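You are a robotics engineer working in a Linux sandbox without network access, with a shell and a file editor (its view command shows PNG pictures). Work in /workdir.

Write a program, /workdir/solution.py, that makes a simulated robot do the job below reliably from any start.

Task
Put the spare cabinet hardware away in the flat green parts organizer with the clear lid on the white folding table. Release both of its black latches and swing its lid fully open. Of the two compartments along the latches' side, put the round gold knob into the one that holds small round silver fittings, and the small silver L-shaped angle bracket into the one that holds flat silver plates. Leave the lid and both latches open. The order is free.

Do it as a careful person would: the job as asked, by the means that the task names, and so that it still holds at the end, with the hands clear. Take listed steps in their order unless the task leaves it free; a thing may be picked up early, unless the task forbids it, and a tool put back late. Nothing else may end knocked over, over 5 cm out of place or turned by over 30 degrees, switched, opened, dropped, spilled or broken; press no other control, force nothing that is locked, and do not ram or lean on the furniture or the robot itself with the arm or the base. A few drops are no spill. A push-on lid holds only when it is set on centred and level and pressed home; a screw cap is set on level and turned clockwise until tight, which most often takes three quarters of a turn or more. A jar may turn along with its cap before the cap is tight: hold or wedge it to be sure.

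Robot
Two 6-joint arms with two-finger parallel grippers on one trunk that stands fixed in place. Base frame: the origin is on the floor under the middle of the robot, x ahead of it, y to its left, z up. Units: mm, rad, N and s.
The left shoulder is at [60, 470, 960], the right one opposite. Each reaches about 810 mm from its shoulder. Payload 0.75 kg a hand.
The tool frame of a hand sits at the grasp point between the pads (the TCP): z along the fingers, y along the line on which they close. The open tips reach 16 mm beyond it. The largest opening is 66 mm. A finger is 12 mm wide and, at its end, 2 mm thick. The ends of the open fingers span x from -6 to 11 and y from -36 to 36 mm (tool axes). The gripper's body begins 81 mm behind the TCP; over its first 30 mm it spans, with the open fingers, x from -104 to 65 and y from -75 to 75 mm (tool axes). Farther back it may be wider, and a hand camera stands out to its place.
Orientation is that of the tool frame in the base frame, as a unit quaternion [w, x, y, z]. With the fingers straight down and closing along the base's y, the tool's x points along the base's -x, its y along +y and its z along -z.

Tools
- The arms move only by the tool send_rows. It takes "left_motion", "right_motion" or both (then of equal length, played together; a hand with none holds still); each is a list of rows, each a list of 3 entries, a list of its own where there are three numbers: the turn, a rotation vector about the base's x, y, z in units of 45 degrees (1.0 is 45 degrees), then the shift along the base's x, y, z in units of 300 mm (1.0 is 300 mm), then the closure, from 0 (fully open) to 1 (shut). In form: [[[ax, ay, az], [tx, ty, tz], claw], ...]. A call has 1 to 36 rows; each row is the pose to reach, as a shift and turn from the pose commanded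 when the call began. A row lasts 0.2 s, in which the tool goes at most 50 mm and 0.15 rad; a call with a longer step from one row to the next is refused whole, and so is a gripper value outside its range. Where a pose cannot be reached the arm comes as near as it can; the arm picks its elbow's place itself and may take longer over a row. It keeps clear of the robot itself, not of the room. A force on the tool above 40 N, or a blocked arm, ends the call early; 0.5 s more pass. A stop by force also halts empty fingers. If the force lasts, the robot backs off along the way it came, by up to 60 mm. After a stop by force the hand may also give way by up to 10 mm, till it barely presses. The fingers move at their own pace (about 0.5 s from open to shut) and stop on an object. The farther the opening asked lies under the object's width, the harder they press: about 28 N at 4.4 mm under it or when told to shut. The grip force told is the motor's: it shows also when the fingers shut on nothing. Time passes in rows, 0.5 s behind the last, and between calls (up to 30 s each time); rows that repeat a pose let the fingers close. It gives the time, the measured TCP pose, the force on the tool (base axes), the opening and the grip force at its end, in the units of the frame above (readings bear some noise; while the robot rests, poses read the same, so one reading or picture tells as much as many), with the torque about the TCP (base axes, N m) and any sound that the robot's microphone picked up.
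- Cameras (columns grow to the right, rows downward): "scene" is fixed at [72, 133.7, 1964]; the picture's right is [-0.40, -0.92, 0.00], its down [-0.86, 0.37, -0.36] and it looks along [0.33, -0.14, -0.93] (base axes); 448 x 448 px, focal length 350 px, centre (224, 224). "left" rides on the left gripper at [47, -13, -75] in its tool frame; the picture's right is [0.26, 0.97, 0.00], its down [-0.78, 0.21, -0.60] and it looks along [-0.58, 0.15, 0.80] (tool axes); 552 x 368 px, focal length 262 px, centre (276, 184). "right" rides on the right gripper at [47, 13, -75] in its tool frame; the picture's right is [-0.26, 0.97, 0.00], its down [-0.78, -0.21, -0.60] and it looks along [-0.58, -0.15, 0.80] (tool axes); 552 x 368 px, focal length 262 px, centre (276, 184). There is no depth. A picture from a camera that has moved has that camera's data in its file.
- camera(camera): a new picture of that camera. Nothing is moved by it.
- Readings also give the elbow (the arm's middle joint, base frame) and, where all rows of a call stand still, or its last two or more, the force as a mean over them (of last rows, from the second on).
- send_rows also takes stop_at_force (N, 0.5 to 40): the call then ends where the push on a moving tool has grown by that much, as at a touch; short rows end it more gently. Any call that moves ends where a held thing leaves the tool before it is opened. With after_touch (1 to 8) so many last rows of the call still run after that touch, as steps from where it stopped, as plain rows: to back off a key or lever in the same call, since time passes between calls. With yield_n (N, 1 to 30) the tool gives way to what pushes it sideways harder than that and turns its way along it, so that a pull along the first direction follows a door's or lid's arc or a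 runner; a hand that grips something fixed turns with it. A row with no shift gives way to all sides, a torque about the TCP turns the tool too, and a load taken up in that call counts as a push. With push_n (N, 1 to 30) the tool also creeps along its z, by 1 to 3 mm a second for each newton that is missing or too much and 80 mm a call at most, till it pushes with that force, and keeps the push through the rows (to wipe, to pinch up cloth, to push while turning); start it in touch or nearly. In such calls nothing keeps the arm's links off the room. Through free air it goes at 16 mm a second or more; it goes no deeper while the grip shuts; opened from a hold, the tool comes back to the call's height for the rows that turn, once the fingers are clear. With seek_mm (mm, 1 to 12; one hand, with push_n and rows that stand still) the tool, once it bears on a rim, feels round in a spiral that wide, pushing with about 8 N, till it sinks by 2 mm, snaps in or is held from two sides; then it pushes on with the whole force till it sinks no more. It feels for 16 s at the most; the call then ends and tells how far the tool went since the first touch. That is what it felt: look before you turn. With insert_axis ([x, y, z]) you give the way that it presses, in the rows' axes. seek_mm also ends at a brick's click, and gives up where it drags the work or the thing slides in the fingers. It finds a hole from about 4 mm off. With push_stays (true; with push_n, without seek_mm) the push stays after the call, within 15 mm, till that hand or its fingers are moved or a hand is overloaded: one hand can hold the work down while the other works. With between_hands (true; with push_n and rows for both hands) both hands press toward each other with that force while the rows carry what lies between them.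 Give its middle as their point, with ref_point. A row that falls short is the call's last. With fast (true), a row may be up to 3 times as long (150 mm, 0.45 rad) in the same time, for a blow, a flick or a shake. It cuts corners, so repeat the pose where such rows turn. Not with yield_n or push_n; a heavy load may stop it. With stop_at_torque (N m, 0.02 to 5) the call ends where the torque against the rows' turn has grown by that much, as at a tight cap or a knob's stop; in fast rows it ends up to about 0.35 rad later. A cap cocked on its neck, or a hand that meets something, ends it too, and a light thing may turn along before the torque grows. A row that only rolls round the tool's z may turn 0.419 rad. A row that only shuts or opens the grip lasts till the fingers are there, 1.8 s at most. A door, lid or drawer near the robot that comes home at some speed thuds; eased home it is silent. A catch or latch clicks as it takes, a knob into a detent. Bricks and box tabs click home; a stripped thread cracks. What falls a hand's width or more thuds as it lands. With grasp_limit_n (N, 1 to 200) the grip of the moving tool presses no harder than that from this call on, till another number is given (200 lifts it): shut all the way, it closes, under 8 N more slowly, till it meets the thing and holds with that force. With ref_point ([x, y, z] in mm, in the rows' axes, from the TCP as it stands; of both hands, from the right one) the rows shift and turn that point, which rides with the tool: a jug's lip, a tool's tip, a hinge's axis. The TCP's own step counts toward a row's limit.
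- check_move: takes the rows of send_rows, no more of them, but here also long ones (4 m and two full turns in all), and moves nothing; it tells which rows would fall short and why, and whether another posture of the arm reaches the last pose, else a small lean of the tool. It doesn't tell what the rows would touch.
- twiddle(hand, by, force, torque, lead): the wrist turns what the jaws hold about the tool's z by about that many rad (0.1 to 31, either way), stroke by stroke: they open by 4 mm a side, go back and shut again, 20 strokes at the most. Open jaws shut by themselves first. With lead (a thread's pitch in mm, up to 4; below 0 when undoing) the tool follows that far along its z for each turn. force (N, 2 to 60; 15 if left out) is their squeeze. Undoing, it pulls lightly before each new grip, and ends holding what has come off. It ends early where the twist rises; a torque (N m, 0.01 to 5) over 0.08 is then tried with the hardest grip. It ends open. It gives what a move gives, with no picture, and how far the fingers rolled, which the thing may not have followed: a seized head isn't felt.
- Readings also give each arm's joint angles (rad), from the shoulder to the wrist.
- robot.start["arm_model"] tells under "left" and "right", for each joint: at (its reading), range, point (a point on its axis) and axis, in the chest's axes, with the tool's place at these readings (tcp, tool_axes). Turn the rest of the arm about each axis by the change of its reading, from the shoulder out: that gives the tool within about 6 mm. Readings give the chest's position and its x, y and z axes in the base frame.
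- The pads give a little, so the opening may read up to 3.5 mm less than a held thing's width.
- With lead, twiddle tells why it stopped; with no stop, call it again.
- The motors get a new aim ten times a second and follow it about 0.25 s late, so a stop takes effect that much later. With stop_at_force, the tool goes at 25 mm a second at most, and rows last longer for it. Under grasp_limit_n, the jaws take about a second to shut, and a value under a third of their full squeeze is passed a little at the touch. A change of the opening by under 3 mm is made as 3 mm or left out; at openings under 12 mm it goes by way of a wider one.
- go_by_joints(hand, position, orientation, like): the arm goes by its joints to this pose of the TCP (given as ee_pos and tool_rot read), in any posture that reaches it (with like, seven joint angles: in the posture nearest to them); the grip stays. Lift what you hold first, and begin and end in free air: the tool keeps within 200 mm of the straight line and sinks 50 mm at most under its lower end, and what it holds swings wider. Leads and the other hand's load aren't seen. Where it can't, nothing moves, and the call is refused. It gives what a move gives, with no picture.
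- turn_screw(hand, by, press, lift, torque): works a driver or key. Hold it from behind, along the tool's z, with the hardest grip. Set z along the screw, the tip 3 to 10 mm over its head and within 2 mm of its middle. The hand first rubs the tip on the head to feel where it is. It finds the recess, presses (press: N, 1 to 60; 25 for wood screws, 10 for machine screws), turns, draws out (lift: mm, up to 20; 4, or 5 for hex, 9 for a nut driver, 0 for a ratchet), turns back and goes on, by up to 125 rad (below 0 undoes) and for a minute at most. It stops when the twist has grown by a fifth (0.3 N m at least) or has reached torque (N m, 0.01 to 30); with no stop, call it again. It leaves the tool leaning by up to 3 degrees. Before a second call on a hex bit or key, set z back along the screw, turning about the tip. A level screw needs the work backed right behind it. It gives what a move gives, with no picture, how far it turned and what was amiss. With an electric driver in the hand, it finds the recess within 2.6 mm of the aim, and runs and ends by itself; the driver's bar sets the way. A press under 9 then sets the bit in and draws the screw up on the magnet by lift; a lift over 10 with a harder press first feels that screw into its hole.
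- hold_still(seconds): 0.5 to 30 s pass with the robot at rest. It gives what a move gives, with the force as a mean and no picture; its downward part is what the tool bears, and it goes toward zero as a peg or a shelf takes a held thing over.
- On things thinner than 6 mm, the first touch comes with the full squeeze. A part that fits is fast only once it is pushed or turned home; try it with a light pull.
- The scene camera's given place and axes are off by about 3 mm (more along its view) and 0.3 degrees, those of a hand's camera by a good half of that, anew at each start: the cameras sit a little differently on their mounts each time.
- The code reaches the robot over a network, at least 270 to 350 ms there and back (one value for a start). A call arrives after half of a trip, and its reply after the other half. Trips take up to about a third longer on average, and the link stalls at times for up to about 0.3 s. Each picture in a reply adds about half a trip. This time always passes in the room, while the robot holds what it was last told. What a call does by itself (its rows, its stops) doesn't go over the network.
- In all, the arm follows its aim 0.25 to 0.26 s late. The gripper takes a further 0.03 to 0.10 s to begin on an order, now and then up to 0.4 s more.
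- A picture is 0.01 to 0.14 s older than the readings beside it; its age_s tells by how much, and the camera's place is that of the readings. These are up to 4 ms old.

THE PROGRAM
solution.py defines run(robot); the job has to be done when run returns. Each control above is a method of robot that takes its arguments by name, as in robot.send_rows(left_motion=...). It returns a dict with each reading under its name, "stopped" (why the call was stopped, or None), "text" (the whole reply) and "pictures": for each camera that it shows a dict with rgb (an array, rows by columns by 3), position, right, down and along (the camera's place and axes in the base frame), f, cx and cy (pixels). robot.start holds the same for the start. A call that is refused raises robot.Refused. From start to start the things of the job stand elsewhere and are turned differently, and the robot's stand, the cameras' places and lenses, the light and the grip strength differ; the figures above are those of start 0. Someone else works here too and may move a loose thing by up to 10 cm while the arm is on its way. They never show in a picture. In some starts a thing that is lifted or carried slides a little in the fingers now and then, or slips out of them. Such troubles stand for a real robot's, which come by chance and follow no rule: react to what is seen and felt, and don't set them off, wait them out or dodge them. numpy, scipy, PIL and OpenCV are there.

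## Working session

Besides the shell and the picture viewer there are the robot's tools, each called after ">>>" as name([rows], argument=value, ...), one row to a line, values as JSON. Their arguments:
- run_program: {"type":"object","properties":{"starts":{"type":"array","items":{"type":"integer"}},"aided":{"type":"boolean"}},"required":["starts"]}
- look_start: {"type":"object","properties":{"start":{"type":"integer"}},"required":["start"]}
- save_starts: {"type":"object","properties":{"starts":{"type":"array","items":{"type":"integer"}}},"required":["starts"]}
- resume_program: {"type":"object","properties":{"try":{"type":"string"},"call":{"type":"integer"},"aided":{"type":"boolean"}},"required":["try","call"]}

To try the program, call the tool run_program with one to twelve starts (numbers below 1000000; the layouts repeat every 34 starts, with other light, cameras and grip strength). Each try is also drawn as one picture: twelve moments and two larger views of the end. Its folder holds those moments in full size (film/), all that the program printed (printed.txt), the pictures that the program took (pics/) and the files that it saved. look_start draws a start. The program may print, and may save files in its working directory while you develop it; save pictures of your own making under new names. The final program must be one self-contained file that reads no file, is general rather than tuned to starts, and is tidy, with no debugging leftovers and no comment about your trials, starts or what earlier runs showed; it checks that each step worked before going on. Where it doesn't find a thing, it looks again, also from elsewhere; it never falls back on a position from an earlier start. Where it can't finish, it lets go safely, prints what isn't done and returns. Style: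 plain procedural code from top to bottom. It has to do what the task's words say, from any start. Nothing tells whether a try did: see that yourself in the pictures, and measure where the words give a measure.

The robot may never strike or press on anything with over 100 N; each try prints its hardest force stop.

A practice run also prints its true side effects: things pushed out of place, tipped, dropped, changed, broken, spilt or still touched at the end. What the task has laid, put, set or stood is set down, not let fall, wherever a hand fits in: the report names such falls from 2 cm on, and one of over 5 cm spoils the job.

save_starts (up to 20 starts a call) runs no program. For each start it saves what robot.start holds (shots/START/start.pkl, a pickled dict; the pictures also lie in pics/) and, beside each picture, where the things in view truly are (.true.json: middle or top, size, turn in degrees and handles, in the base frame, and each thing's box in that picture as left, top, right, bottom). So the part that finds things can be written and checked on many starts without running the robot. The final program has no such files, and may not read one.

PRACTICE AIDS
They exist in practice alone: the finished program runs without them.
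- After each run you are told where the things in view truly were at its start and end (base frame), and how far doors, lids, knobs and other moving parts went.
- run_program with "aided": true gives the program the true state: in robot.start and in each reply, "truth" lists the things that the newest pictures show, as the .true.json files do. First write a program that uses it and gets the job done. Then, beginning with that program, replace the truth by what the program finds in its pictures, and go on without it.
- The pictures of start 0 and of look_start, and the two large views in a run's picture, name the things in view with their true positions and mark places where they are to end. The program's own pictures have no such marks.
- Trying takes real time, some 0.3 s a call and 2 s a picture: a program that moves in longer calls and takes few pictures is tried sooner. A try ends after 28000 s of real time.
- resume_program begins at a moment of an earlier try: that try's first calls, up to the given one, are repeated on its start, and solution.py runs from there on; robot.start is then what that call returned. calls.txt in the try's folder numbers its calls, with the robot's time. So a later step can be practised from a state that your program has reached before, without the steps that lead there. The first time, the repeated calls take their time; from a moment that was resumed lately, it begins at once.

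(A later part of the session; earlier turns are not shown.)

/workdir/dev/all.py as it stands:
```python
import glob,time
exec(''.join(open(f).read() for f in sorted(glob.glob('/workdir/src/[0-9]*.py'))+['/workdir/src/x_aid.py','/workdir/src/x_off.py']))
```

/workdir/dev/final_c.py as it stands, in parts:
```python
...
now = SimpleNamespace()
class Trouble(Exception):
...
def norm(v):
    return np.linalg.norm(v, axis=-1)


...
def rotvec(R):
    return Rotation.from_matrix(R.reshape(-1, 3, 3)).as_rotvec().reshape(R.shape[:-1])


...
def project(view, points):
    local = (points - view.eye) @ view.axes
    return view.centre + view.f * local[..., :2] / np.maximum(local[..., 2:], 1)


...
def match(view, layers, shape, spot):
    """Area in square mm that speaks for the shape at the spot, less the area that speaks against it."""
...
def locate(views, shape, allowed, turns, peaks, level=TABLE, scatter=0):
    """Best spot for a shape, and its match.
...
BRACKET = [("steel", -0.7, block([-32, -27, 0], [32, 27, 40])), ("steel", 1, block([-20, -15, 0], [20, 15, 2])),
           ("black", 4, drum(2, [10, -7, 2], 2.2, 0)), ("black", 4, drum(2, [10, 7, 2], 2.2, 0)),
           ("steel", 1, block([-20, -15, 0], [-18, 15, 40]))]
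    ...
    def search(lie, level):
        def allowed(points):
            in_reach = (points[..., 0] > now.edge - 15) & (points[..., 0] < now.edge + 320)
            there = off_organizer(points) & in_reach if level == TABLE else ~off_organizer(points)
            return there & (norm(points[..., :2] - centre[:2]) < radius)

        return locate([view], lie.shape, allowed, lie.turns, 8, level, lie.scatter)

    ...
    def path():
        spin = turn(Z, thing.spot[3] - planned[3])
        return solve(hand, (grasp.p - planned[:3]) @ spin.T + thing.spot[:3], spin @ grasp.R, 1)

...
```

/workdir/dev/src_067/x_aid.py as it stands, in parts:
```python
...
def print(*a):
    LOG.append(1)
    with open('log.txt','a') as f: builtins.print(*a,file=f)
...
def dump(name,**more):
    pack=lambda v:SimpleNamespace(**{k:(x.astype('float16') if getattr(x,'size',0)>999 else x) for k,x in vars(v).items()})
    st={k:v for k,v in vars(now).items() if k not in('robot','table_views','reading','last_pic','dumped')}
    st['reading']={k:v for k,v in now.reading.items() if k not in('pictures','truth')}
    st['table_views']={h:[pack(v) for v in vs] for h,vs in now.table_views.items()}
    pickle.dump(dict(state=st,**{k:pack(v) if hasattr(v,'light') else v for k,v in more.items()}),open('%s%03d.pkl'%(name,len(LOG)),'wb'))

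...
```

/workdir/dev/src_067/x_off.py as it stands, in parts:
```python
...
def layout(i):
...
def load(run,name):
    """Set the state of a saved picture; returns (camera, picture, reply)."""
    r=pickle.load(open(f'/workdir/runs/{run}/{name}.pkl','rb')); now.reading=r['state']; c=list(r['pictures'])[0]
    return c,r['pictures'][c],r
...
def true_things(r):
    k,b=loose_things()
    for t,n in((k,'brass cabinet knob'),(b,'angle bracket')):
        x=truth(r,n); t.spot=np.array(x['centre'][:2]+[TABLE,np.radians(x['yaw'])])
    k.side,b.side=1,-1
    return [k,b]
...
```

```bash
cd /workdir; cat dev/sheet.py | head -20; python dev/sheet.py runs/068_start3063 006_scene 024_right 022_right; cat src/x_aid.py; sed -n 150,310p src/2_see.py
```

```text
import sys
from PIL import Image, ImageDraw
d=sys.argv[1]; names=sys.argv[2:]
W,H=400,290; cols=4
S=Image.new('RGB',(W*cols,H*((len(names)+cols-1)//cols)))
for i,n in enumerate(names):
    im=Image.open(f'{d}/pics/{n}.png').convert('RGB')
    if 'scene' in n: im=im.crop((90,110,390,328))
    im=im.resize((W,int(W*im.height/im.width)),Image.LANCZOS)
    ImageDraw.Draw(im).text((3,3),n,fill=(255,255,0)); S.paste(im,(W*(i%cols),H*(i//cols)))
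S.save('/workdir/dev/sheet0.png')

# ======== dev helpers
import pickle, time
from PIL import Image
np.set_printoptions(precision=1, suppress=True, linewidth=170)
def truth(r,name):
    t=r.get('truth') or []
    if isinstance(t,dict): t=t['things']
    for x in t:
        if x['name']==name: return x
def parts(r):
    return [(x['name'][10:],x.get('now')) if 'now' in x else (x['centre'][:2],x['yaw']) for x in r['truth'] if x['name'].startswith('organizer ') or x['name']=='parts organizer']
def true_org(r):
    l=truth(r,'organizer lid'); a=np.array(l['axis']); u=unit([-a[1],a[0],0])
    o=np.array(l['pivot'])+161*u; o[2]=0
    return o,np.column_stack([u,np.cross(Z,u),Z])
def snap(c,name):
    r=dict(now.robot.camera(camera=c))
    r['state']={k:v for k,v in now.reading.items() if k not in('pictures','text','truth')}
    pickle.dump(r,open(name+'.pkl','wb')); Image.fromarray(r['pictures'][c]['rgb']).save(name+'.png')
    return r
import builtins
LOG=[]
def print(*a):
    LOG.append(1)
    with open('log.txt','a') as f: builtins.print(*a,file=f)
def say(*a): print(*a); builtins.print(*a)
def begin(robot):
    now.robot, now.reading = robot, robot.start
    now.offset={h:np.zeros(3) for h in HANDS}; now.bias={h:np.zeros(6) for h in HANDS}
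    now.aim={h:joints(h) for h in HANDS}; now.claw={h:0. for h in HANDS}; now.adrift={h:False for h in HANDS}; now.edge=260; now.loaded={h:False for h in HANDS}; now.calibrated={h:False for h in HANDS}; now.latch={-1:0.,1:0.}; now.lid=0.; now.cup=now.driver=None
def tell(h,tag=''):
    p,R=pose(h); t=now.reading['text']
    print(tag,h,'t',now.reading['t'],'tip',now.axes.T@(p+R@TIP-now.origin),'F',now.reading[h+'_force'],'w',width(h),now.reading['stopped'] or '', '' if t.startswith('t:') else t.split('t: ')[0], [l for l in t.split('\n') if 'sound' in l] or '')
def note(*a): print('   ',*[('%.2f'%x if isinstance(x,(float,np.floating)) else np.round(np.array(x,float),2).tolist() if isinstance(x,list) else x) for x in a])
def spy(c='left'):
    if 'truth' not in now.robot.start: return
    r=now.robot.camera(camera=c); out=[]
    for x in r['truth']:
        if x['name'].startswith('organizer ') and 'now' in x: out.append('%s %.0f'%(x['name'][10:],x['now']))
    if truth(r,'organizer lid'):
        o,A=true_org(r); out+=['moved',(o-now.true0[0])@now.true0[1][:,:2],'%.1f'%np.degrees(rotvec(A@now.true0[1].T)[2])]
    print('      TRUE',*out)
def start_up(robot):
    begin(robot)
    if 'truth' in robot.start: now.true0=true_org(robot.start)
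    V={c:view_of(c,p) for c,p in robot.start['pictures'].items()}
    find_organizer(V['scene']); survey(V['scene'],V['left'])

def dump_latch(view,side,hand):
    if 'truth' not in now.robot.start: return
    r=now.robot.camera(camera=hand); x=truth(r,'organizer %s latch'%('right' if side>0 else 'left'))
    if x: pickle.dump(dict(view={k:(v.astype('float16') if getattr(v,'size',0)>99 else v) for k,v in vars(view).items()},origin=now.origin,axes=now.axes,side=side,angle=x['now'],latch=dict(now.latch)),open('latch%03d.pkl'%len(LOG),'wb'))

def dump(name,**more):
    pack=lambda v:SimpleNamespace(**{k:(x.astype('float16') if getattr(x,'size',0)>999 else x) for k,x in vars(v).items()})
    st={k:v for k,v in vars(now).items() if k not in('robot','table_views','reading','last_pic','dumped')}
    st['reading']={k:v for k,v in now.reading.items() if k not in('pictures','truth')}
    st['table_views']={h:[pack(v) for v in vs] for h,vs in now.table_views.items()}
    pickle.dump(dict(state=st,**{k:pack(v) if hasattr(v,'light') else v for k,v in more.items()}),open('%s%03d.pkl'%(name,len(LOG)),'wb'))

def dump_spot(view,thing,radius):
    if 'truth' not in now.robot.start or thing.name!='bracket' or getattr(now,'dumped',None) is view: return
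    now.dumped=view
    x=truth(now.last_pic,'angle bracket')
    pickle.dump(dict(view={k:(v.astype('float16') if getattr(v,'size',0)>999 else v) for k,v in vars(view).items()},origin=now.origin,axes=now.axes,edge=now.edge,spot=thing.spot,levels=thing.levels,radius=radius,true=x),open('spot%03d.pkl'%len(LOG),'wb'))

def dev_trace():
    import traceback; print(traceback.format_exc()[-700:])
        points = np.stack([x, y, 0 * x + level + shape[-1][2][:, 2].mean()], -1)
        seen = sample(tints[name], project(view, points)) * in_sight(view, points) * allowed(points)
        heat = cv2.GaussianBlur(seen, (0, 0), extent / 24) - 0.7 * cv2.GaussianBlur(seen, (0, 0), extent / 8)
        for _ in range(peaks):
            here = points.reshape(-1, 3)[heat.argmax()]
            spots += [[*(here[:2] + starts[k]), level, 2 * np.pi * k / turns] for k in range(turns)]
            heat[norm(points - here) < extent / 2] = -1

    def value(spot):
        if not allowed(spot[:3]):
            return -1e6
        return sum(match(view, layers, shape, spot) for view, layers in zip(views, fields))

    found = [(value(spot), spot) for spot in np.array(spots)]
    for keep, scale in ((48, 1), (16, 0.5), (8, 0.25), (4, 0.1), (2, 0.04)):
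        found = sorted(found, key=lambda pair: -pair[0])[:keep]
        steps = scale * np.diag([extent / 7, extent / 7, 0, 0.3])[[0, 1, 3]]
        for step in np.tile(np.vstack([steps, -steps]), (3, 1)):
            found = [max(pair, (value(pair[1] + step), pair[1] + step), key=lambda pair: pair[0]) for pair in found]
    return max(found, key=lambda pair: pair[0])[::-1]


ORGANIZER = [("case", -0.7, block([-185, -145, 0], [185, 145, 95])),
             ("case", 1, block([-158, -118, 0], [158, 118, 95]))]
DRIVER = [("brown", -0.3, block([-75, -50, 185], [75, 50, 197])), ("black", 0.5, block([-50, -37, 0], [60, 37, 40])),
          ("brown", 0.5, block([-42, -30, 45], [52, 30, 56])), ("brown", 0, block([-25, -17, 56], [30, 17, 165])),
          ("black", 1, drum(0, [-56, 0, 191], 29, 8)), ("brown", -1, drum(0, [50, 0, 191], 28, 14)),
          ("brown", 1, drum(0, [-6, 0, 191], 31, 41))]
CUP = [("cup", -0.5, block([-70, -70, 0], [70, 70, 110])),
       ("cup", 1, np.concatenate([block([-42, -42, 0], [42, 42, 0]), block([-52, -52, 110], [52, 52, 110])]))]
KNOB = [("gold", -1, drum(2, [0, 0, 14], 32, 14)), ("gold", -0.2, drum(2, [0, 0, 14], 20, 14)),
        ("gold", 1, drum(2, [0, 0, 3], 10, 3)), ("gold", 1, drum(2, [0, 0, 21], 15, 5))]
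BRACKET = [("steel", -0.7, block([-32, -27, 0], [32, 27, 40])), ("steel", 1, block([-20, -15, 0], [20, 15, 2])),
           ("black", 4, drum(2, [10, -7, 2], 2.2, 0)), ("black", 4, drum(2, [10, 7, 2], 2.2, 0)),
           ("steel", 1, block([-20, -15, 0], [-18, 15, 40]))]
TIPPED = [("steel", -0.7, block([-33, -31, 0], [31, 33, 30])),
          ("steel", 0.3, block([-21, -20, 0], [-17, 20, 30])), ("steel", 0.3, block([-20, -21, 0], [20, -17, 30])),
          ("steel", 4, block([-20, -20.5, 28], [20, -17.5, 30])),
          ("steel", 4, block([-20.5, -20, 28], [-17.5, 20, 30]))]
TENT = [("steel", -0.7, block([-27, -38, 0], [27, 38, 32]))] + [
    ("steel", 1, np.vstack([block([-15, 0, 29], [15, 0, 27]), block([-15, y, 0], [15, y, 2])])) for y in (-28, 28)]


# ---------------------------------------------------------------- fitting the organizer to edges

BLACK, TAB, CASE, RIDGE = range(4)


def box_edges(shape, spacing, inset=0.0):
    """Points along the edges of a box, and the edges' directions."""
    centre, axes, half, _ = shape
    points, ways = [], []
    for k in range(2 if inset else 3):
        end = half[k] - max(inset, min(1.5, half[k]))
        along, a, b = grid(np.linspace(-end, end, int(2 * end / spacing) + 1), [-1, 1], [-1, 1])
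        local = np.roll(np.stack([along, a * half[(k + 1) % 3], b * half[(k + 2) % 3]], -1), k, -1)
        points.append(centre + local @ axes.T)
        ways.append(np.tile(axes[:, k], (len(along), 1)))
    return np.concatenate(points), np.concatenate(ways)


def outline(view, parts, ridges=()):
    """Visible points on the outlines of (kind, box) parts and on ridge lines, with outward image normals."""
    found = [box_edges(shape, 7, 28) if kind == CASE else box_edges(shape, 3) for kind, shape in parts]
    found += [(np.linspace(a, b, 36), np.tile(unit(b - a), (36, 1))) for a, b in ridges]
    kinds = np.array([kind for kind, _ in parts] + [RIDGE] * len(ridges))
    kind = np.repeat(kinds, [len(points) for points, _ in found])
    points, ways = (np.concatenate(part) for part in zip(*found))
    pixels = project(view, points)
    normal = unit(project(view, points + ways) - pixels + 1e-9)[:, ::-1] * [1, -1]
    boxes = [shape for _, shape in parts]
    seen = []
    for sign in (-1, 1):
        depths = ray_depths(view, pixels + 0.5 * sign * normal, boxes)
        seen.append(np.where(np.isfinite(depths.min(-1)), kinds[depths.argmin(-1)], -1))
    inner, outer = seen[0] == kind, seen[1] == kind
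    keep = ((inner != outer) | (kind == RIDGE)) & in_sight(view, points)
    keep &= ray_depths(view, pixels, boxes).min(-1) > norm(points - view.eye) - 3
    normal[outer] *= -1
    return SimpleNamespace(points=points[keep], normal=normal[keep], kind=kind[keep])


def contrast(view, marks, pixels, blur):
    """How well the picture shows each mark's edge at pixels (..., mark, 2); about 1 for a clear one."""
    channels = {BLACK: -view.light / 0.35, TAB: view.green / 0.035, CASE: view.green / 0.025,
                RIDGE: (view.light + 3 * view.green) / 0.12}
    value = np.zeros(pixels.shape[:-1], np.float32)
    for kind in np.unique(marks.kind):
        image, mine = cv2.GaussianBlur(channels[kind], (0, 0), blur), marks.kind == kind
        here, step = pixels[..., mine, :], (0.6 + 1.3 * blur) * marks.normal[mine]
        if kind == RIDGE:
            step = step + 2 * view.f / norm(marks.points[mine] - view.eye)[:, None] * marks.normal[mine]
        inner, outer = sample(image, here - step), sample(image, here + step)
        edge = sample(image, here) - np.maximum(inner, outer) if kind == RIDGE else inner - outer
        if kind == BLACK:
            # Before a dark background, a faint step either way counts.
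            faint = np.minimum(2.3 * np.abs(edge), 0.8)
            edge = np.where(np.minimum(inner, outer) > 2.15, np.maximum(edge, faint), edge)
        value[..., mine] = edge
    return value


def support(view, marks, points, blur=1.0):
    """Mean edge support for the marks when they lie at points (..., mark, 3)."""
    pixels = project(view, points)
    inside = np.all((pixels > 0) & (pixels < view.size - 1), -1)
    return (np.clip(contrast(view, marks, pixels, blur), -0.3, 1) * inside).sum(-1) / max(len(marks.kind), 10)


def moved(points, pivot, motion):
    """Points turned about the pivot by motion[:3] and shifted by motion[3:]; motions may be stacked."""
    R = Rotation.from_rotvec(motion[..., :3]).as_matrix()
    return (points - pivot) @ inverse(R) + (pivot + motion[..., None, 3:])


def displaced(view, pivot, motion):
    """The view from which the model looks as it would after the motion."""
    R = Rotation.from_rotvec(motion[:3]).as_matrix()
    other = SimpleNamespace(**vars(view))
    other.eye, other.axes = pivot + R.T @ (view.eye - pivot - motion[3:]), R.T @ view.axes
    return other


def refine(view, model, pivot, motions, shares):
    """Pull the model onto the nearest edges. Returns the motions' shares and their edge support."""
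    for span in (6.0, 3.5, 2.0, 2.0):
        marks = outline(displaced(view, pivot, shares @ motions), *model)
        if len(marks.kind) < 12:
            return shares, 0.0
        steps = np.arange(-span, span + 0.1, 0.25)
        start = project(view, moved(marks.points, pivot, shares @ motions))
        profile = contrast(view, marks, start + steps[:, None, None] * marks.normal, 0.9)
        best = (profile * np.exp(-0.5 * (steps[:, None] / (1.5 * span)) ** 2)).argmax(0)
        trust = np.clip(profile.max(0), 0, 1) ** 2 * (np.abs(steps[best]) < span - 0.1)
        goal = start + steps[best, None] * marks.normal
        for _ in range(5):
            trial = shares @ motions + np.vstack([np.zeros(6), 1e-3 * motions])
            miss = ((project(view, moved(marks.points, pivot, trial)) - goal) * marks.normal).sum(-1)
            slope = (miss[1:] - miss[0]) / 1e-3
            weight = 0.3 * trust / (1 + (miss[0] / (0.3 * span)) ** 2) ** 2
            shares = shares - np.linalg.solve((slope * weight) @ slope.T + np.eye(len(shares)),
                                              (slope * weight) @ miss[0] + shares)
    return shares, support(view, marks, moved(marks.points, pivot, shares @ motions))


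def align(view, model, pivot, motions):
    """Shares of some likely motions about the pivot that lay the model on the picture's edges."""
    marks, count = outline(view, *model), len(motions)
    if len(marks.kind) < 12:
        return np.zeros(count), 0.0
    every = len(marks.kind) // 150 + 1
    marks = SimpleNamespace(**{name: value[::every] for name, value in vars(marks).items()})
    random = np.random.default_rng(0)
    tries = random.normal(size=(6000, count)) * random.uniform(0.4, 1.5, (6000, 1))
    tries = tries @ motions @ np.linalg.pinv(motions)
    for blur, jitter in ((4.0, 0.25), (2.5, 0.12), (1.5, 0)):
        value = support(view, marks, moved(marks.points, pivot, tries @ motions), blur) - 0.002 * norm(tries) ** 2
        tries = tries[np.argsort(-value)[:60]]
        if jitter:
            tries = np.concatenate([tries, np.repeat(tries, 40, 0) + jitter * random.normal(size=(2400, count))])
    return max((refine(view, model, pivot, motions, tries[k]) for k in (0, 3, 12)), key=lambda fit: fit[1])
```

View /workdir/dev/sheet0.png

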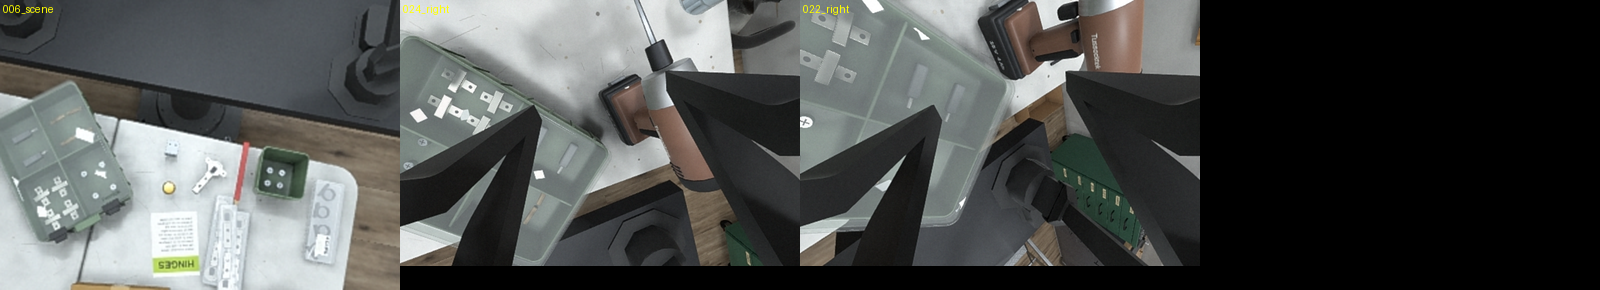

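```bash
cd /workdir; cat > dev/p25.py <<'E'
# lid angle measurements against the truth
import glob,re
rows=[]
for f in sorted(glob.glob('runs/0[4-6]*/log.txt')):
    last=None
    for l in open(f):
        m=re.search(r'TRUE.* lid (-?\d+)',l)
        if m: last=int(m[1])
        m=re.match(r'\s+lid angle (\S+) (\S+) (\S+) (\S+)',l)
        if m and last is not None: rows.append((f,last,*map(float,m.groups())))
import numpy as np
print(len(rows))
ok=[r for r in rows if abs(r[1]-r[2])<8]
v=np.array([r[3] for r in ok]); print('right',len(ok),np.percentile(v,[0,2,5,10,25,50]))
for r in ok:
    if r[3]<0.7: print('  low',r)
for r in rows:
    if abs(r[1]-r[2])>=8 and r[3]>0.4: print('wrong',r)
E
python dev/p25.py | sed 's/runs.//; s/.log.txt//' | cut -c1-90
```

```text
254
right 224 [0.     0.67   0.7215 0.81   0.9075 0.99  ]
  low ('042_start25', 37, 35.5, 0.67, 0.0, 0.78)
  low ('052_start1057', 14, 6.5, 0.68, 6.5, 0.68)
  low ('052_start1057', 13, 6.5, 0.69, 6.5, 0.69)
  low ('052_start1091', 14, 12.0, 0.66, 12.0, 0.66)
  low ('056_start2063', 0, 0.0, 0.0, 0.0, 0.0)
  low ('065_start2100', 105, 104.56, 0.67, 104.56, 0.67)
  low ('065_start2101', 104, 103.5, 0.55, 103.5, 0.55)
  low ('065_start2101', 105, 101.0, 0.05, 98.0, 0.05)
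wrong ('043_start28', 104, 61.78, 0.5, 61.78, 0.5)
wrong ('048_start39', 0, 8.0, 0.97, 0.5, 0.99)
wrong ('048_start39', 30, 22.0, 0.7, 22.0, 0.7)
wrong ('052_start1036', 28, 0.0, 0.93, 0.0, 0.93)
wrong ('052_start1038', 37, 0.0, 0.9, 0.0, 0.9)
wrong ('052_start1046', 26, 0.0, 0.69, 0.0, 0.69)
wrong ('052_start1057', 14, 0.0, 0.88, 0.0, 0.88)
wrong ('052_start1057', 14, 0.0, 0.9, 0.0, 0.9)
wrong ('052_start1057', 13, 0.0, 0.9, 0.0, 0.9)
wrong ('052_start1057', 13, 0.0, 0.88, 0.0, 0.88)
wrong ('052_start1057', 12, 0.0, 0.9, 0.0, 0.9)
wrong ('052_start1057', 13, 0.0, 0.91, 1.5, 0.91)
wrong ('052_start1057', 13, 0.5, 0.87, 0.5, 0.87)
wrong ('052_start1057', 13, 1.5, 0.9, 1.5, 0.9)
wrong ('052_start1057', 15, 7.0, 0.7, 7.0, 0.7)
wrong ('052_start1057', 15, 0.5, 0.89, 0.5, 0.89)
wrong ('052_start1057', 13, 0.0, 0.9, 0.0, 0.9)
wrong ('052_start1057', 13, 0.5, 0.92, 2.0, 0.92)
wrong ('052_start1091', 105, 64.43, 0.55, 64.43, 0.55)
wrong ('065_start2101', 104, 85.5, 0.51, 85.5, 0.51)
wrong ('068_start3063', 105, 64.1, 0.55, 64.1, 0.55)
wrong ('068_start3063', 105, 63.0, 0.58, 63.0, 0.58)
wrong ('068_start3063', 105, 63.5, 0.56, 63.5, 0.56)
wrong ('068_start3063', 105, 63.0, 0.56, 63.0, 0.56)
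wrong ('068_start3063', 105, 62.0, 0.55, 62.0, 0.55)
wrong ('068_start3063', 105, 61.5, 0.56, 61.5, 0.56)
wrong ('068_start3063', 105, 62.5, 0.55, 62.5, 0.55)
```

```bash
cd /workdir; cat > dev/p26.py <<'E'
# bracket matches against the truth
import glob,re,pickle,os,numpy as np
rows=[]
for d in sorted(glob.glob('runs/0[56]*')):
    dumps={int(f[-7:-4]):f for f in glob.glob(d+'/spot[0-9][0-9][0-9].pkl')}
    if not dumps or not os.path.exists(d+'/log.txt'): continue
    cur=None;n=0;tb=False
    for l in open(d+'/log.txt'):
        if l.startswith('Traceback') or 'File "' in l and not tb: tb=True; n+=1; continue
        if tb:
            if l.strip()=='': tb=False
            continue
        n+=1
        m=re.match(r'\s+spot bracket \[([^\]]*)\] (\S+) *(\w*)',l)
        if not m: continue
        if n in dumps:
            x=pickle.load(open(dumps[n],'rb')); cur=(x['true'],x['view']['close'],x['radius'],x['spot'] is None)
        if cur is None: continue
        s=np.array(m[1].split(),float); t=cur[0]
        err=999 if t is None else np.hypot(*(s[:2]-t['centre'][:2]))
        rows.append((d[5:],n,m[3] or 'up',float(m[2]),round(err),cur[1],cur[2],cur[3],s[:2].round().tolist()))
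pickle.dump(rows,open('dev/rows26.pkl','wb'))
for close in (False,True):
  for lie in ('up','tent','tipped'):
    r=[x for x in rows if x[2]==lie and x[5]==close]
    t=[x[3] for x in r if x[4]<25]; f=[x for x in r if x[4]>=25]
    print(close,lie,'true',len(t),np.percentile(t,[0,5,10,25,50,90]).round() if t else '', 'false',len(f))
    print('   ',[(x[0],x[1],round(x[3]),x[4],x[6],x[8]) for x in f if x[3]>150])
print([ (x[0][-4:],round(x[3])) for x in rows if x[7] and not x[5]])
E
python dev/p26.py | cut -c1-2500
```

```text
False up true 104 [-54. 314. 386. 485. 668. 825.] false 19
    [('068_start3077', 149, 416, 25, 130, [512.0, 183.0])]
False tent true 1 [-592. -592. -592. -592. -592. -592.] false 1
    [('068_start3063', 305, 272, 712, 130, [584.0, -668.0])]
False tipped true 19 [350. 375. 378. 414. 484. 619.] false 5
    [('068_start3063', 153, 1249, 706, 130, [597.0, -656.0]), ('068_start3063', 218, 1220, 705, 130, [596.0, -656.0])]
True up true 204 [-225.  337.  395.  520.  653.  870.] false 86
    [('068_start3063', 309, 416, 627, 80, [513.0, -602.0]), ('068_start3063', 529, 621, 744, 80, [288.0, -738.0]), ('068_start3063', 579, 885, 570, 80, [540.0, -532.0])]
True tent true 135 [180. 267. 295. 358. 427. 740.] false 82
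    [('068_start3063', 220, 200, 713, 80, [598.0, -663.0]), ('068_start3063', 310, 303, 621, 80, [515.0, -594.0]), ('068_start3063', 530, 478, 755, 80, [320.0, -752.0]), ('068_start3063', 580, 1031, 559, 80, [544.0, -520.0])]
True tipped true 5 [121. 130. 139. 166. 218. 521.] false 82
    [('068_start3063', 23, 348, 657, 80, [581.0, -610.0]), ('068_start3063', 156, 264, 700, 80, [573.0, -658.0]), ('068_start3063', 377, 257, 611, 80, [572.0, -564.0]), ('068_start3063', 417, 229, 646, 80, [345.0, -643.0]), ('068_start3063', 423, 178, 629, 80, [347.0, -626.0]), ('068_start3063', 450, 327, 706, 80, [332.0, -703.0]), ('068_start3063', 453, 894, 660, 80, [557.0, -622.0]), ('068_start3063', 465, 376, 625, 80, [564.0, -582.0]), ('068_start3063', 468, 349, 639, 80, [351.0, -636.0]), ('068_start3063', 501, 585, 659, 80, [556.0, -622.0]), ('068_start3063', 513, 485, 630, 80, [559.0, -589.0]), ('068_start3063', 516, 383, 642, 80, [350.0, -639.0]), ('068_start3063', 519, 383, 642, 80, [350.0, -639.0]), ('068_start3063', 525, 161, 646, 80, [498.0, -625.0]), ('068_start3063', 537, 234, 641, 110, [316.0, -638.0]), ('068_start3063', 545, 483, 636, 80, [327.0, -633.0]), ('068_start3063', 551, 273, 631, 80, [328.0, -628.0]), ('068_start3063', 554, 262, 683, 80, [333.0, -680.0]), ('068_start3063', 557, 254, 683, 80, [333.0, -680.0]), ('068_start3063', 623, 176, 648, 80, [553.0, -610.0]), ('068_start3063', 626, 442, 623, 40, [568.0, -579.0]), ('068_start3063', 629, 441, 623, 40, [568.0, -579.0])]
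[('1023', 116), ('1036', 600), ('1038', 791), ('1046', 485), ('1057', 141), ('1091', 689), ('2055', 547), ('2056', 668), ('2061', 787), ('2063', 706), ('2056', 669), ('2061', 802), ('2062', 724), ('2063', 712), ('2055', 541), ('2056', 681), ('2061', 803), ('2062', 724), ('2063', 711), ('2063', 715), ('2056', 667), ('2061', 787), ('2077', 519), ('2085', 410), ('2098', 673), ('2099', 804), ('2100', 551), ('2101', 621), ('2102', 418), ('2105', 483), ('2106', 550), ('2107', 769), ('2070', 390), ('2073', 484), ('3063', 136), ('3071', 696), ('3074', 712), ('3077', 314), ('3081', 916), ('3084', 475), ('3088', 590), ('3091', 433)]
```

```bash
cd /workdir; sed -n 1,150p src/2_see.py
```

```text
# ---------------------------------------------------------------- pictures

def mount(hand):
    """Place and axes of a hand's camera in its tool frame."""
    picture = now.robot.start["pictures"][hand]
    p = np.array(now.robot.start[hand + "_ee_pos"])
    R = Rotation.from_quat(np.roll(now.robot.start[hand + "_tool_rot"], -1)).as_matrix()
    return R.T @ (picture["position"] - p), R.T @ camera_axes(picture)


def camera_axes(picture):
    return Rotation.from_matrix(np.column_stack([picture[k] for k in ("right", "down", "along")])).as_matrix()


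def view_of(camera, picture):
    """A picture with its camera, the pixels that no arm covers, and its tints against the white table."""
    arms = {hand: body(hand, joints(hand), width(hand)) for hand in HANDS}
    if camera == "scene":
        eye, axes = np.array(picture["position"]), camera_axes(picture)
    else:
        (p, R), (place, axes) = pose(camera), mount(camera)
        eye, axes = p + R @ place, R @ axes
        arms[camera] = arms[camera][0][:FINGERS], arms[camera][1][:FINGERS] - 8
    logs = np.log(picture["rgb"].astype(np.float32) + 20)
    view = SimpleNamespace(eye=eye, axes=axes, f=picture["f"], size=np.array(logs.shape[1::-1]),
                           centre=np.array([picture["cx"], picture["cy"]]) - 0.5, close=camera != "scene")
    pixels = np.stack(np.meshgrid(*(np.arange(1.5, n, 4) for n in view.size)), -1)
    centres, radii = (np.concatenate(part) for part in zip(*arms.values()))
    along = rays(view, pixels) @ (centres - eye).T
    clear = ~np.any((norm(centres - eye) ** 2 - along ** 2 < (radii + 10) ** 2) & (along > 0), -1)
    view.clear = cv2.resize(clear.astype(np.float32), view.size.tolist())
    on_table = clear & np.all(np.abs(on_level(view, pixels, TABLE)[..., :2] - [480, 0]) < [200, 500], -1)
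    colours = sample(logs, pixels[on_table if on_table.sum() > 200 else clear])
    level, unclipped = np.percentile(colours.mean(-1), 85), colours[colours.max(-1) < np.log(270)]
    white = np.median(unclipped[unclipped.mean(-1) >= min(level - 0.17, np.percentile(unclipped.mean(-1), 95))], 0)
    logs -= white - white.mean() + level
    logs[picture["rgb"].min(-1) > 249] = 0
    view.light, view.warm = logs.mean(-1), logs[..., 0] - logs[..., 2]
    view.green = logs[..., 1] - (logs[..., 0] + logs[..., 2]) / 2
    return view


def look(camera):
    return view_of(camera, now.robot.camera(camera=camera)["pictures"][camera])


def project(view, points):
    local = (points - view.eye) @ view.axes
    return view.centre + view.f * local[..., :2] / np.maximum(local[..., 2:], 1)


def rays(view, pixels):
    flat = (np.asarray(pixels, float) - view.centre) / view.f
    return unit(np.concatenate([flat, np.ones_like(flat[..., :1])], -1) @ view.axes.T)


def on_level(view, pixels, z):
    ray = rays(view, pixels)
    return view.eye + ray * (z - view.eye[2]) / np.minimum(ray[..., 2:], -1e-3)


def sample(image, pixels):
    flat = np.clip(pixels.reshape(-1, 2), -5, 5000).astype(np.float32)
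    padded = np.resize(flat, (len(flat) // 1000 + 1, 1000, 2))
    values = cv2.remap(image, padded, None, cv2.INTER_LINEAR, borderMode=cv2.BORDER_REPLICATE)
    return values.reshape((-1,) + image.shape[2:])[:len(flat)].reshape(pixels.shape[:-1] + image.shape[2:])


def in_sight(view, points):
    """Whether points are in the picture and not behind an arm."""
    pixels = project(view, points)
    return np.all((pixels > 2) & (pixels < view.size - 3), -1) & (sample(view.clear, pixels) > 0.5)


def ray_depths(view, pixels, boxes):
    """How far the pixels' rays go to each of the boxes; inf where they miss."""
    ray, depths = rays(view, pixels), []
    for centre, axes, half, _ in boxes:
        ends = (np.array([-half, half])[:, None] - (view.eye - centre) @ axes) / (ray @ axes + 1e-12)
        near, far = ends.min(0).max(-1), ends.max(0).min(-1)
        depths.append(np.where((near < far) & (far > 0), near, np.inf))
    return np.stack(depths, -1)


# ---------------------------------------------------------------- finding things by colour and shape

# For light, green and warm: the tint rises from nothing to full, stays, and falls off again.
TINTS = {
    "case": [(-1.1, -0.8, -0.3, -0.15), (0.008, 0.025, 0.09, 0.14), (-0.14, -0.08, 0.06, 0.12)],
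    "cup": [(-9, -8, -0.5, -0.3), (0.05, 0.1, 0.3, 0.4), (-0.25, -0.15, 0.15, 0.25)],
    "brown": [(-1.6, -1.2, -0.2, 0), (-0.16, -0.12, -0.035, -0.015), (0.1, 0.2, 0.5, 0.6)],
    "black": [(-9, -8, -0.8, -0.55), (-0.15, -0.08, 0.05, 0.1), (-0.3, -0.2, 0.1, 0.2)],
    "gold": [(-9, -8, 8, 9), (0.05, 0.1, 0.3, 0.4), (0.15, 0.4, 8, 9)],
    "steel": [(-1.2, -0.8, 8, 9), (-0.06, -0.03, 0.015, 0.03), (-0.3, -0.2, -0.06, -0.025)],
    "white": [(-0.45, -0.3, 8, 9), (-0.04, -0.025, 0.02, 0.03), (-0.07, -0.04, 0.08, 0.14)]}


def tint(view, name):
    """How much each pixel looks like the named colour, from 0 to 1."""
    channels = view.light, cv2.GaussianBlur(view.green, (0, 0), 0.9), cv2.GaussianBlur(view.warm, (0, 0), 0.9)
    return np.prod([np.interp(c, steps, [0, 1, 1, 0]) for c, steps in zip(channels, TINTS[name])], 0).astype(np.float32)


def block(low, high):
    return np.stack(grid(*zip(low, high)), -1).astype(float)


def drum(axis, middle, radius, half):
    """Corner points of a cylinder along a coordinate axis (0, 1 or 2)."""
    angle, end = grid(np.arange(12) * np.pi / 6, [-half, half])
    return np.roll(np.stack([end, radius * np.cos(angle), radius * np.sin(angle)], -1), axis, -1) + middle


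def placed(points, spot):
    """Points of a thing that stands at spot (x, y, z, yaw)."""
    return points @ turn(Z, spot[3]).T + spot[:3]


def match(view, layers, shape, spot):
    """Area in square mm that speaks for the shape at the spot, less the area that speaks against it."""
    parts = [project(view, placed(points, spot)) for _, _, points in shape]
    low = np.maximum(np.floor(np.concatenate(parts).min(0)), 0).astype(int)
    high = np.minimum(np.ceil(np.concatenate(parts).max(0)) + 1, view.size).astype(int)
    if np.any(high <= low):
        return 0.0
    labels = np.zeros((high - low)[::-1], np.uint8)
    for k, pixels in enumerate(parts):
        cv2.fillConvexPoly(labels, cv2.convexHull(np.int32(8 * (pixels - low))), k + 1, shift=3)
    total = np.take_along_axis(layers[:, low[1]:high[1], low[0]:high[0]], labels[None], 0).sum()
    return total * (norm(placed(shape[-1][2], spot).mean(0) - view.eye) / view.f) ** 2


def locate(views, shape, allowed, turns, peaks, level=TABLE, scatter=0):
    """Best spot for a shape, and its match.

    A shape lists convex parts (tint, weight, corners), painted in this order. The first one
    is a halo in which the thing's main tint counts against it. The search starts
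    at the tint's peaks, scattered round them for a thin shape.
    """
    name, extent = shape[0][0], np.ptp(shape[0][2][:, :2], axis=0).min()
    spots, fields = [], []
    starts = np.random.default_rng(0).uniform(-scatter, scatter, (turns, 2))
    for view in views:
        tints = {part[0]: tint(view, part[0]) for part in shape}
        layers = [weight * (tints[part] - (0.35 if weight > 0 else 0)) for part, weight, _ in shape]
        fields.append(np.stack([0 * view.clear] + layers) * view.clear)
        x, y = np.meshgrid(np.arange(200, 720, 4.0), np.arange(-720, 720, 4.0))
        points = np.stack([x, y, 0 * x + level + shape[-1][2][:, 2].mean()], -1)
```

```bash
cd /workdir; cat > dev/p27.py <<'E'
exec(open('/workdir/dev/all.py').read())
for i in range(34):
    r=layout(i); k,b=true_things(r)
    w=[x for x in r['truth'] if 'bottle' in x['name']]
    print(i,'org',now.origin[:2].round(),round(np.degrees(rotvec(now.axes)[2])),'drv',now.driver[:2].round(),'cup',now.cup[:2].round(),'knob',k.spot[:2],'br',b.spot[:2], 'bottle',w and np.array(w[0]['centre'][:2])-now.driver[:2])
E
OMP_NUM_THREADS=1 python dev/p27.py | sed -E 's/ +/ /g; s/\.//g'; grep -h "spot bracket" runs/05*_start1023/log.txt runs/052_start1057/log.txt | head -12 | cut -c1-80; ls -d runs/*1023 runs/*1057
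```

```text
0 org [445 -89] 88 drv [ 480 -350] cup [420 410] knob [444 148] br [509 147] bottle []
1 org [415 -73] 94 drv [ 430 -300] cup [370 460] knob [405 222] br [339 206] bottle []
2 org [ 468 -152] 83 drv [ 380 -400] cup [320 360] knob [387 104] br [303 110] bottle []
3 org [ 438 -246] 39 drv [ 430 -500] cup [370 260] knob [444 15] br [345 3] bottle []
4 org [475 78] -110 drv [ 430 -200] cup [370 560] knob [393 317] br [340 320] bottle []
5 org [ 482 -111] 93 drv [ 430 -400] cup [370 360] knob [393 126] br [324 111] bottle []
6 org [392 157] -171 drv [ 380 -150] cup [320 610] knob [357 351] br [281 337] bottle [ 170 -190]
7 org [500 -16] -96 drv [ 430 -300] cup [370 460] knob [458 212] br [323 211] bottle []
8 org [495 -39] -100 drv [ 430 -300] cup [370 460] knob [385 214] br [331 214] bottle []
9 org [500 -78] 97 drv [ 480 -350] cup [420 410] knob [473 177] br [405 159] bottle []
10 org [ 433 -225] -174 drv [ 380 -450] cup [320 310] knob [329 -11] br [299 52] bottle []
11 org [406 45] -95 drv [ 380 -250] cup [320 510] knob [382 277] br [311 272] bottle []
12 org [380 169] -168 drv [380 -50] cup [320 710] knob [389 374] br [295 356] bottle []
13 org [527 -28] -93 drv [ 430 -300] cup [370 460] knob [443 190] br [376 189] bottle []
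14 org [429 -43] 85 drv [ 430 -350] cup [370 410] knob [394 161] br [321 160] bottle []
15 org [ 402 -102] 164 drv [ 380 -350] cup [320 410] knob [291 154] br [264 217] bottle []
16 org [519 -70] 95 drv [ 480 -350] cup [420 410] knob [437 180] br [488 138] bottle []
17 org [501 -77] 119 drv [ 480 -350] cup [420 410] knob [498 171] br [392 160] bottle []
18 org [431 151] -160 drv [ 430 -100] cup [370 660] knob [459 429] br [381 369] bottle []
19 org [400 -31] 90 drv [ 430 -300] cup [370 460] knob [408 229] br [326 179] bottle []
20 org [ 404 -164] -179 drv [ 380 -450] cup [320 310] knob [401 67] br [307 60] bottle []
21 org [481 -83] 86 drv [ 480 -350] cup [420 410] knob [513 168] br [454 129] bottle []
22 org [502 -45] -82 drv [ 530 -300] cup [470 460] knob [544 229] br [431 207] bottle []
23 org [ 373 -139] -174 drv [ 380 -450] cup [320 310] knob [407 74] br [273 60] bottle []
24 org [494 21] -85 drv [ 480 -250] cup [420 510] knob [496 242] br [372 261] bottle []
25 org [ 390 -118] 179 drv [ 380 -450] cup [320 310] knob [405 52] br [312 73] bottle []
26 org [395 5] -39 drv [ 380 -250] cup [320 510] knob [364 255] br [288 237] bottle []
27 org [499 -19] 90 drv [ 530 -300] cup [470 460] knob [546 207] br [475 200] bottle []
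28 org [502 43] -84 drv [ 530 -200] cup [470 560] knob [505 304] br [445 302] bottle []
29 org [423 -33] 108 drv [ 430 -300] cup [370 460] knob [447 219] br [356 211] bottle []
30 org [488 -25] 101 drv [ 430 -300] cup [370 460] knob [443 210] br [355 224] bottle []
31 org [495 -54] 84 drv [ 530 -300] cup [470 460] knob [540 213] br [465 208] bottle []
32 org [443 -38] 94 drv [ 430 -300] cup [370 460] knob [392 200] br [317 217] bottle []
33 org [ 373 -122] 179 drv [ 380 -400] cup [320 360] knob [360 90] br [297 46] bottle []
    spot bracket [ 456.  -583.6  880.     3.1] 116.02 
    spot bracket [ 200. -720.  880.    0.] -1000000.00 
    spot bracket [ 207.7 -732.9  880.     0. ] -1000000.00 tipped
    spot bracket [338.7   7.3 880.    3.2] 310.78 
    spot bracket [343.1   7.5 880.    3.2] 751.90 
    spot bracket [344.8   6.4 880.    3.2] 717.09 
    spot bracket [345.2  53.1 880.    3.7] 672.60 
    spot bracket [284.3 107.7 880.    1.2] 60.99 
    spot bracket [345.1  52.9 880.    3.7] 481.60 
    spot bracket [284.6 103.1 880.    2.6] -23.33 
    spot bracket [347.4  61.4 880.    3.7] 660.82 
    spot bracket [335.8  56.  880.    3.7] 398.21 
runs/049_start1023
runs/051_start1023
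runs/051_start1057
runs/052_start1023
runs/052_start1057
```

```bash
cd /workdir; cat > dev/p28.py <<'E'
exec(open('/workdir/dev/all.py').read())
d=pickle.load(open('runs/068_start3063/spot011.pkl','rb'))
v=SimpleNamespace(**{k:(x.astype('float32') if getattr(x,'size',0)>999 else x) for k,x in d['view'].items()})
print(d['true']['centre'],d['true']['yaw'],v.close)
c=np.array(d['true']['centre'])
print(locate([v],BRACKET,lambda p:norm(p[...,:2]-c[:2])<30,12,3))
px=project(v,c).astype(int); s=np.s_[px[1]-9:px[1]+10,px[0]-9:px[0]+10]
np.set_printoptions(precision=2,linewidth=200)
print((100*cv2.GaussianBlur(v.warm,(0,0),.9)[s]).round().astype(int)[2:-2,2:-2]); print((10*v.light[s]).round().astype(int)[2:-2,2:-2])
im=np.array(Image.open('runs/068_start3063/pics/006_scene.png').convert('RGB'))[px[1]-40:px[1]+40,px[0]-50:px[0]+50]
Image.fromarray(cv2.resize(im,None,fx=6,fy=6,interpolation=cv2.INTER_NEAREST)).save('dev/m.png')
E
OMP_NUM_THREADS=1 python dev/p28.py
```

```text
[345.0, 3.0, 900.0] -180.0 False
(array([347.3,  12. , 880. ,   3.4]), np.float64(-163.2563310709337))
[[ 0  0  0  0  0  0  0  0  0  0  0  0  0  0  0]
 [ 0  0  0  0  0  0 -1 -1 -1 -1 -1  0  0  0  0]
 [ 0  0  0  0  0 -1 -1 -2 -2 -2 -2 -2 -1 -1 -1]
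 [ 0  0  0  0  0 -1 -2 -3 -3 -3 -3 -3 -2 -2 -2]
 [ 0  0  0  0 -1 -1 -2 -3 -4 -4 -4 -4 -4 -3 -3]
 [ 0  0  0  0 -1 -2 -2 -3 -4 -4 -4 -4 -4 -4 -3]
 [ 0  0  0  0 -1 -2 -3 -3 -4 -4 -4 -4 -5 -4 -3]
 [ 0  0  0 -1 -1 -2 -3 -3 -4 -4 -4 -4 -4 -4 -3]
 [ 0  0  0 -1 -2 -2 -3 -4 -4 -4 -4 -4 -4 -4 -3]
 [ 0  0 -1 -1 -2 -3 -4 -4 -4 -4 -4 -4 -4 -4 -3]
 [-1 -1 -1 -1 -2 -3 -4 -4 -4 -4 -4 -4 -4 -4 -3]
 [-1 -1 -1 -1 -3 -4 -5 -5 -5 -4 -4 -4 -3 -3 -3]
 [-1 -1 -1 -1 -3 -5 -6 -6 -5 -5 -5 -4 -4 -3 -2]
 [-1 -1 -1 -1 -2 -4 -5 -6 -5 -5 -5 -5 -5 -3 -2]
 [ 0  0  0 -1 -1 -2 -3 -4 -4 -4 -4 -5 -4 -3 -2]]
[[ 0  0  0  0  0  0  0  0  0  0  0  0  1  0  0]
 [ 0  0  0  0  0  0  0  0  0  0  1  0  1  1  1]
 [ 0  0  0  0  0  0  0  0  0  0  0  0  0  1  0]
 [ 0  0  0  0  0  0  0  1  1  1  1  1  1  1  0]
 [ 0  0  0  0  0  0 -1  0  0  1  1  1  1  1  1]
 [ 0  0  0  0  0  0  0  0 -2  0  1  1 -1  0  1]
 [ 0  0  0  0  0  0  0  1  0  1  1  0 -2 -1  1]
 [ 0  0  0  0  0  0  0  1  1  1  1  1  1  1  1]
 [ 0  0  0  0  0  0  1  0  0  1  1  1  1  1  0]
 [ 0  0  0  0  0  0  0  0  1  1  1  1  1  1  0]
 [ 0  0  0  0  0  0  1  1  1  1  1  1  1  0 -1]
 [ 0  0  0  0 -1  0  0  1  0  1  1  1  1  1  0]
 [ 0  0  0  0 -2 -5 -4 -2 -2  0  0  0  0  0  0]
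 [ 0  0  0  0 -1 -4 -6 -5 -6 -5 -5 -5 -3 -2  0]
 [ 0  0  0  0  0 -1 -3 -3 -5 -5 -6 -6 -6 -3  0]]
```

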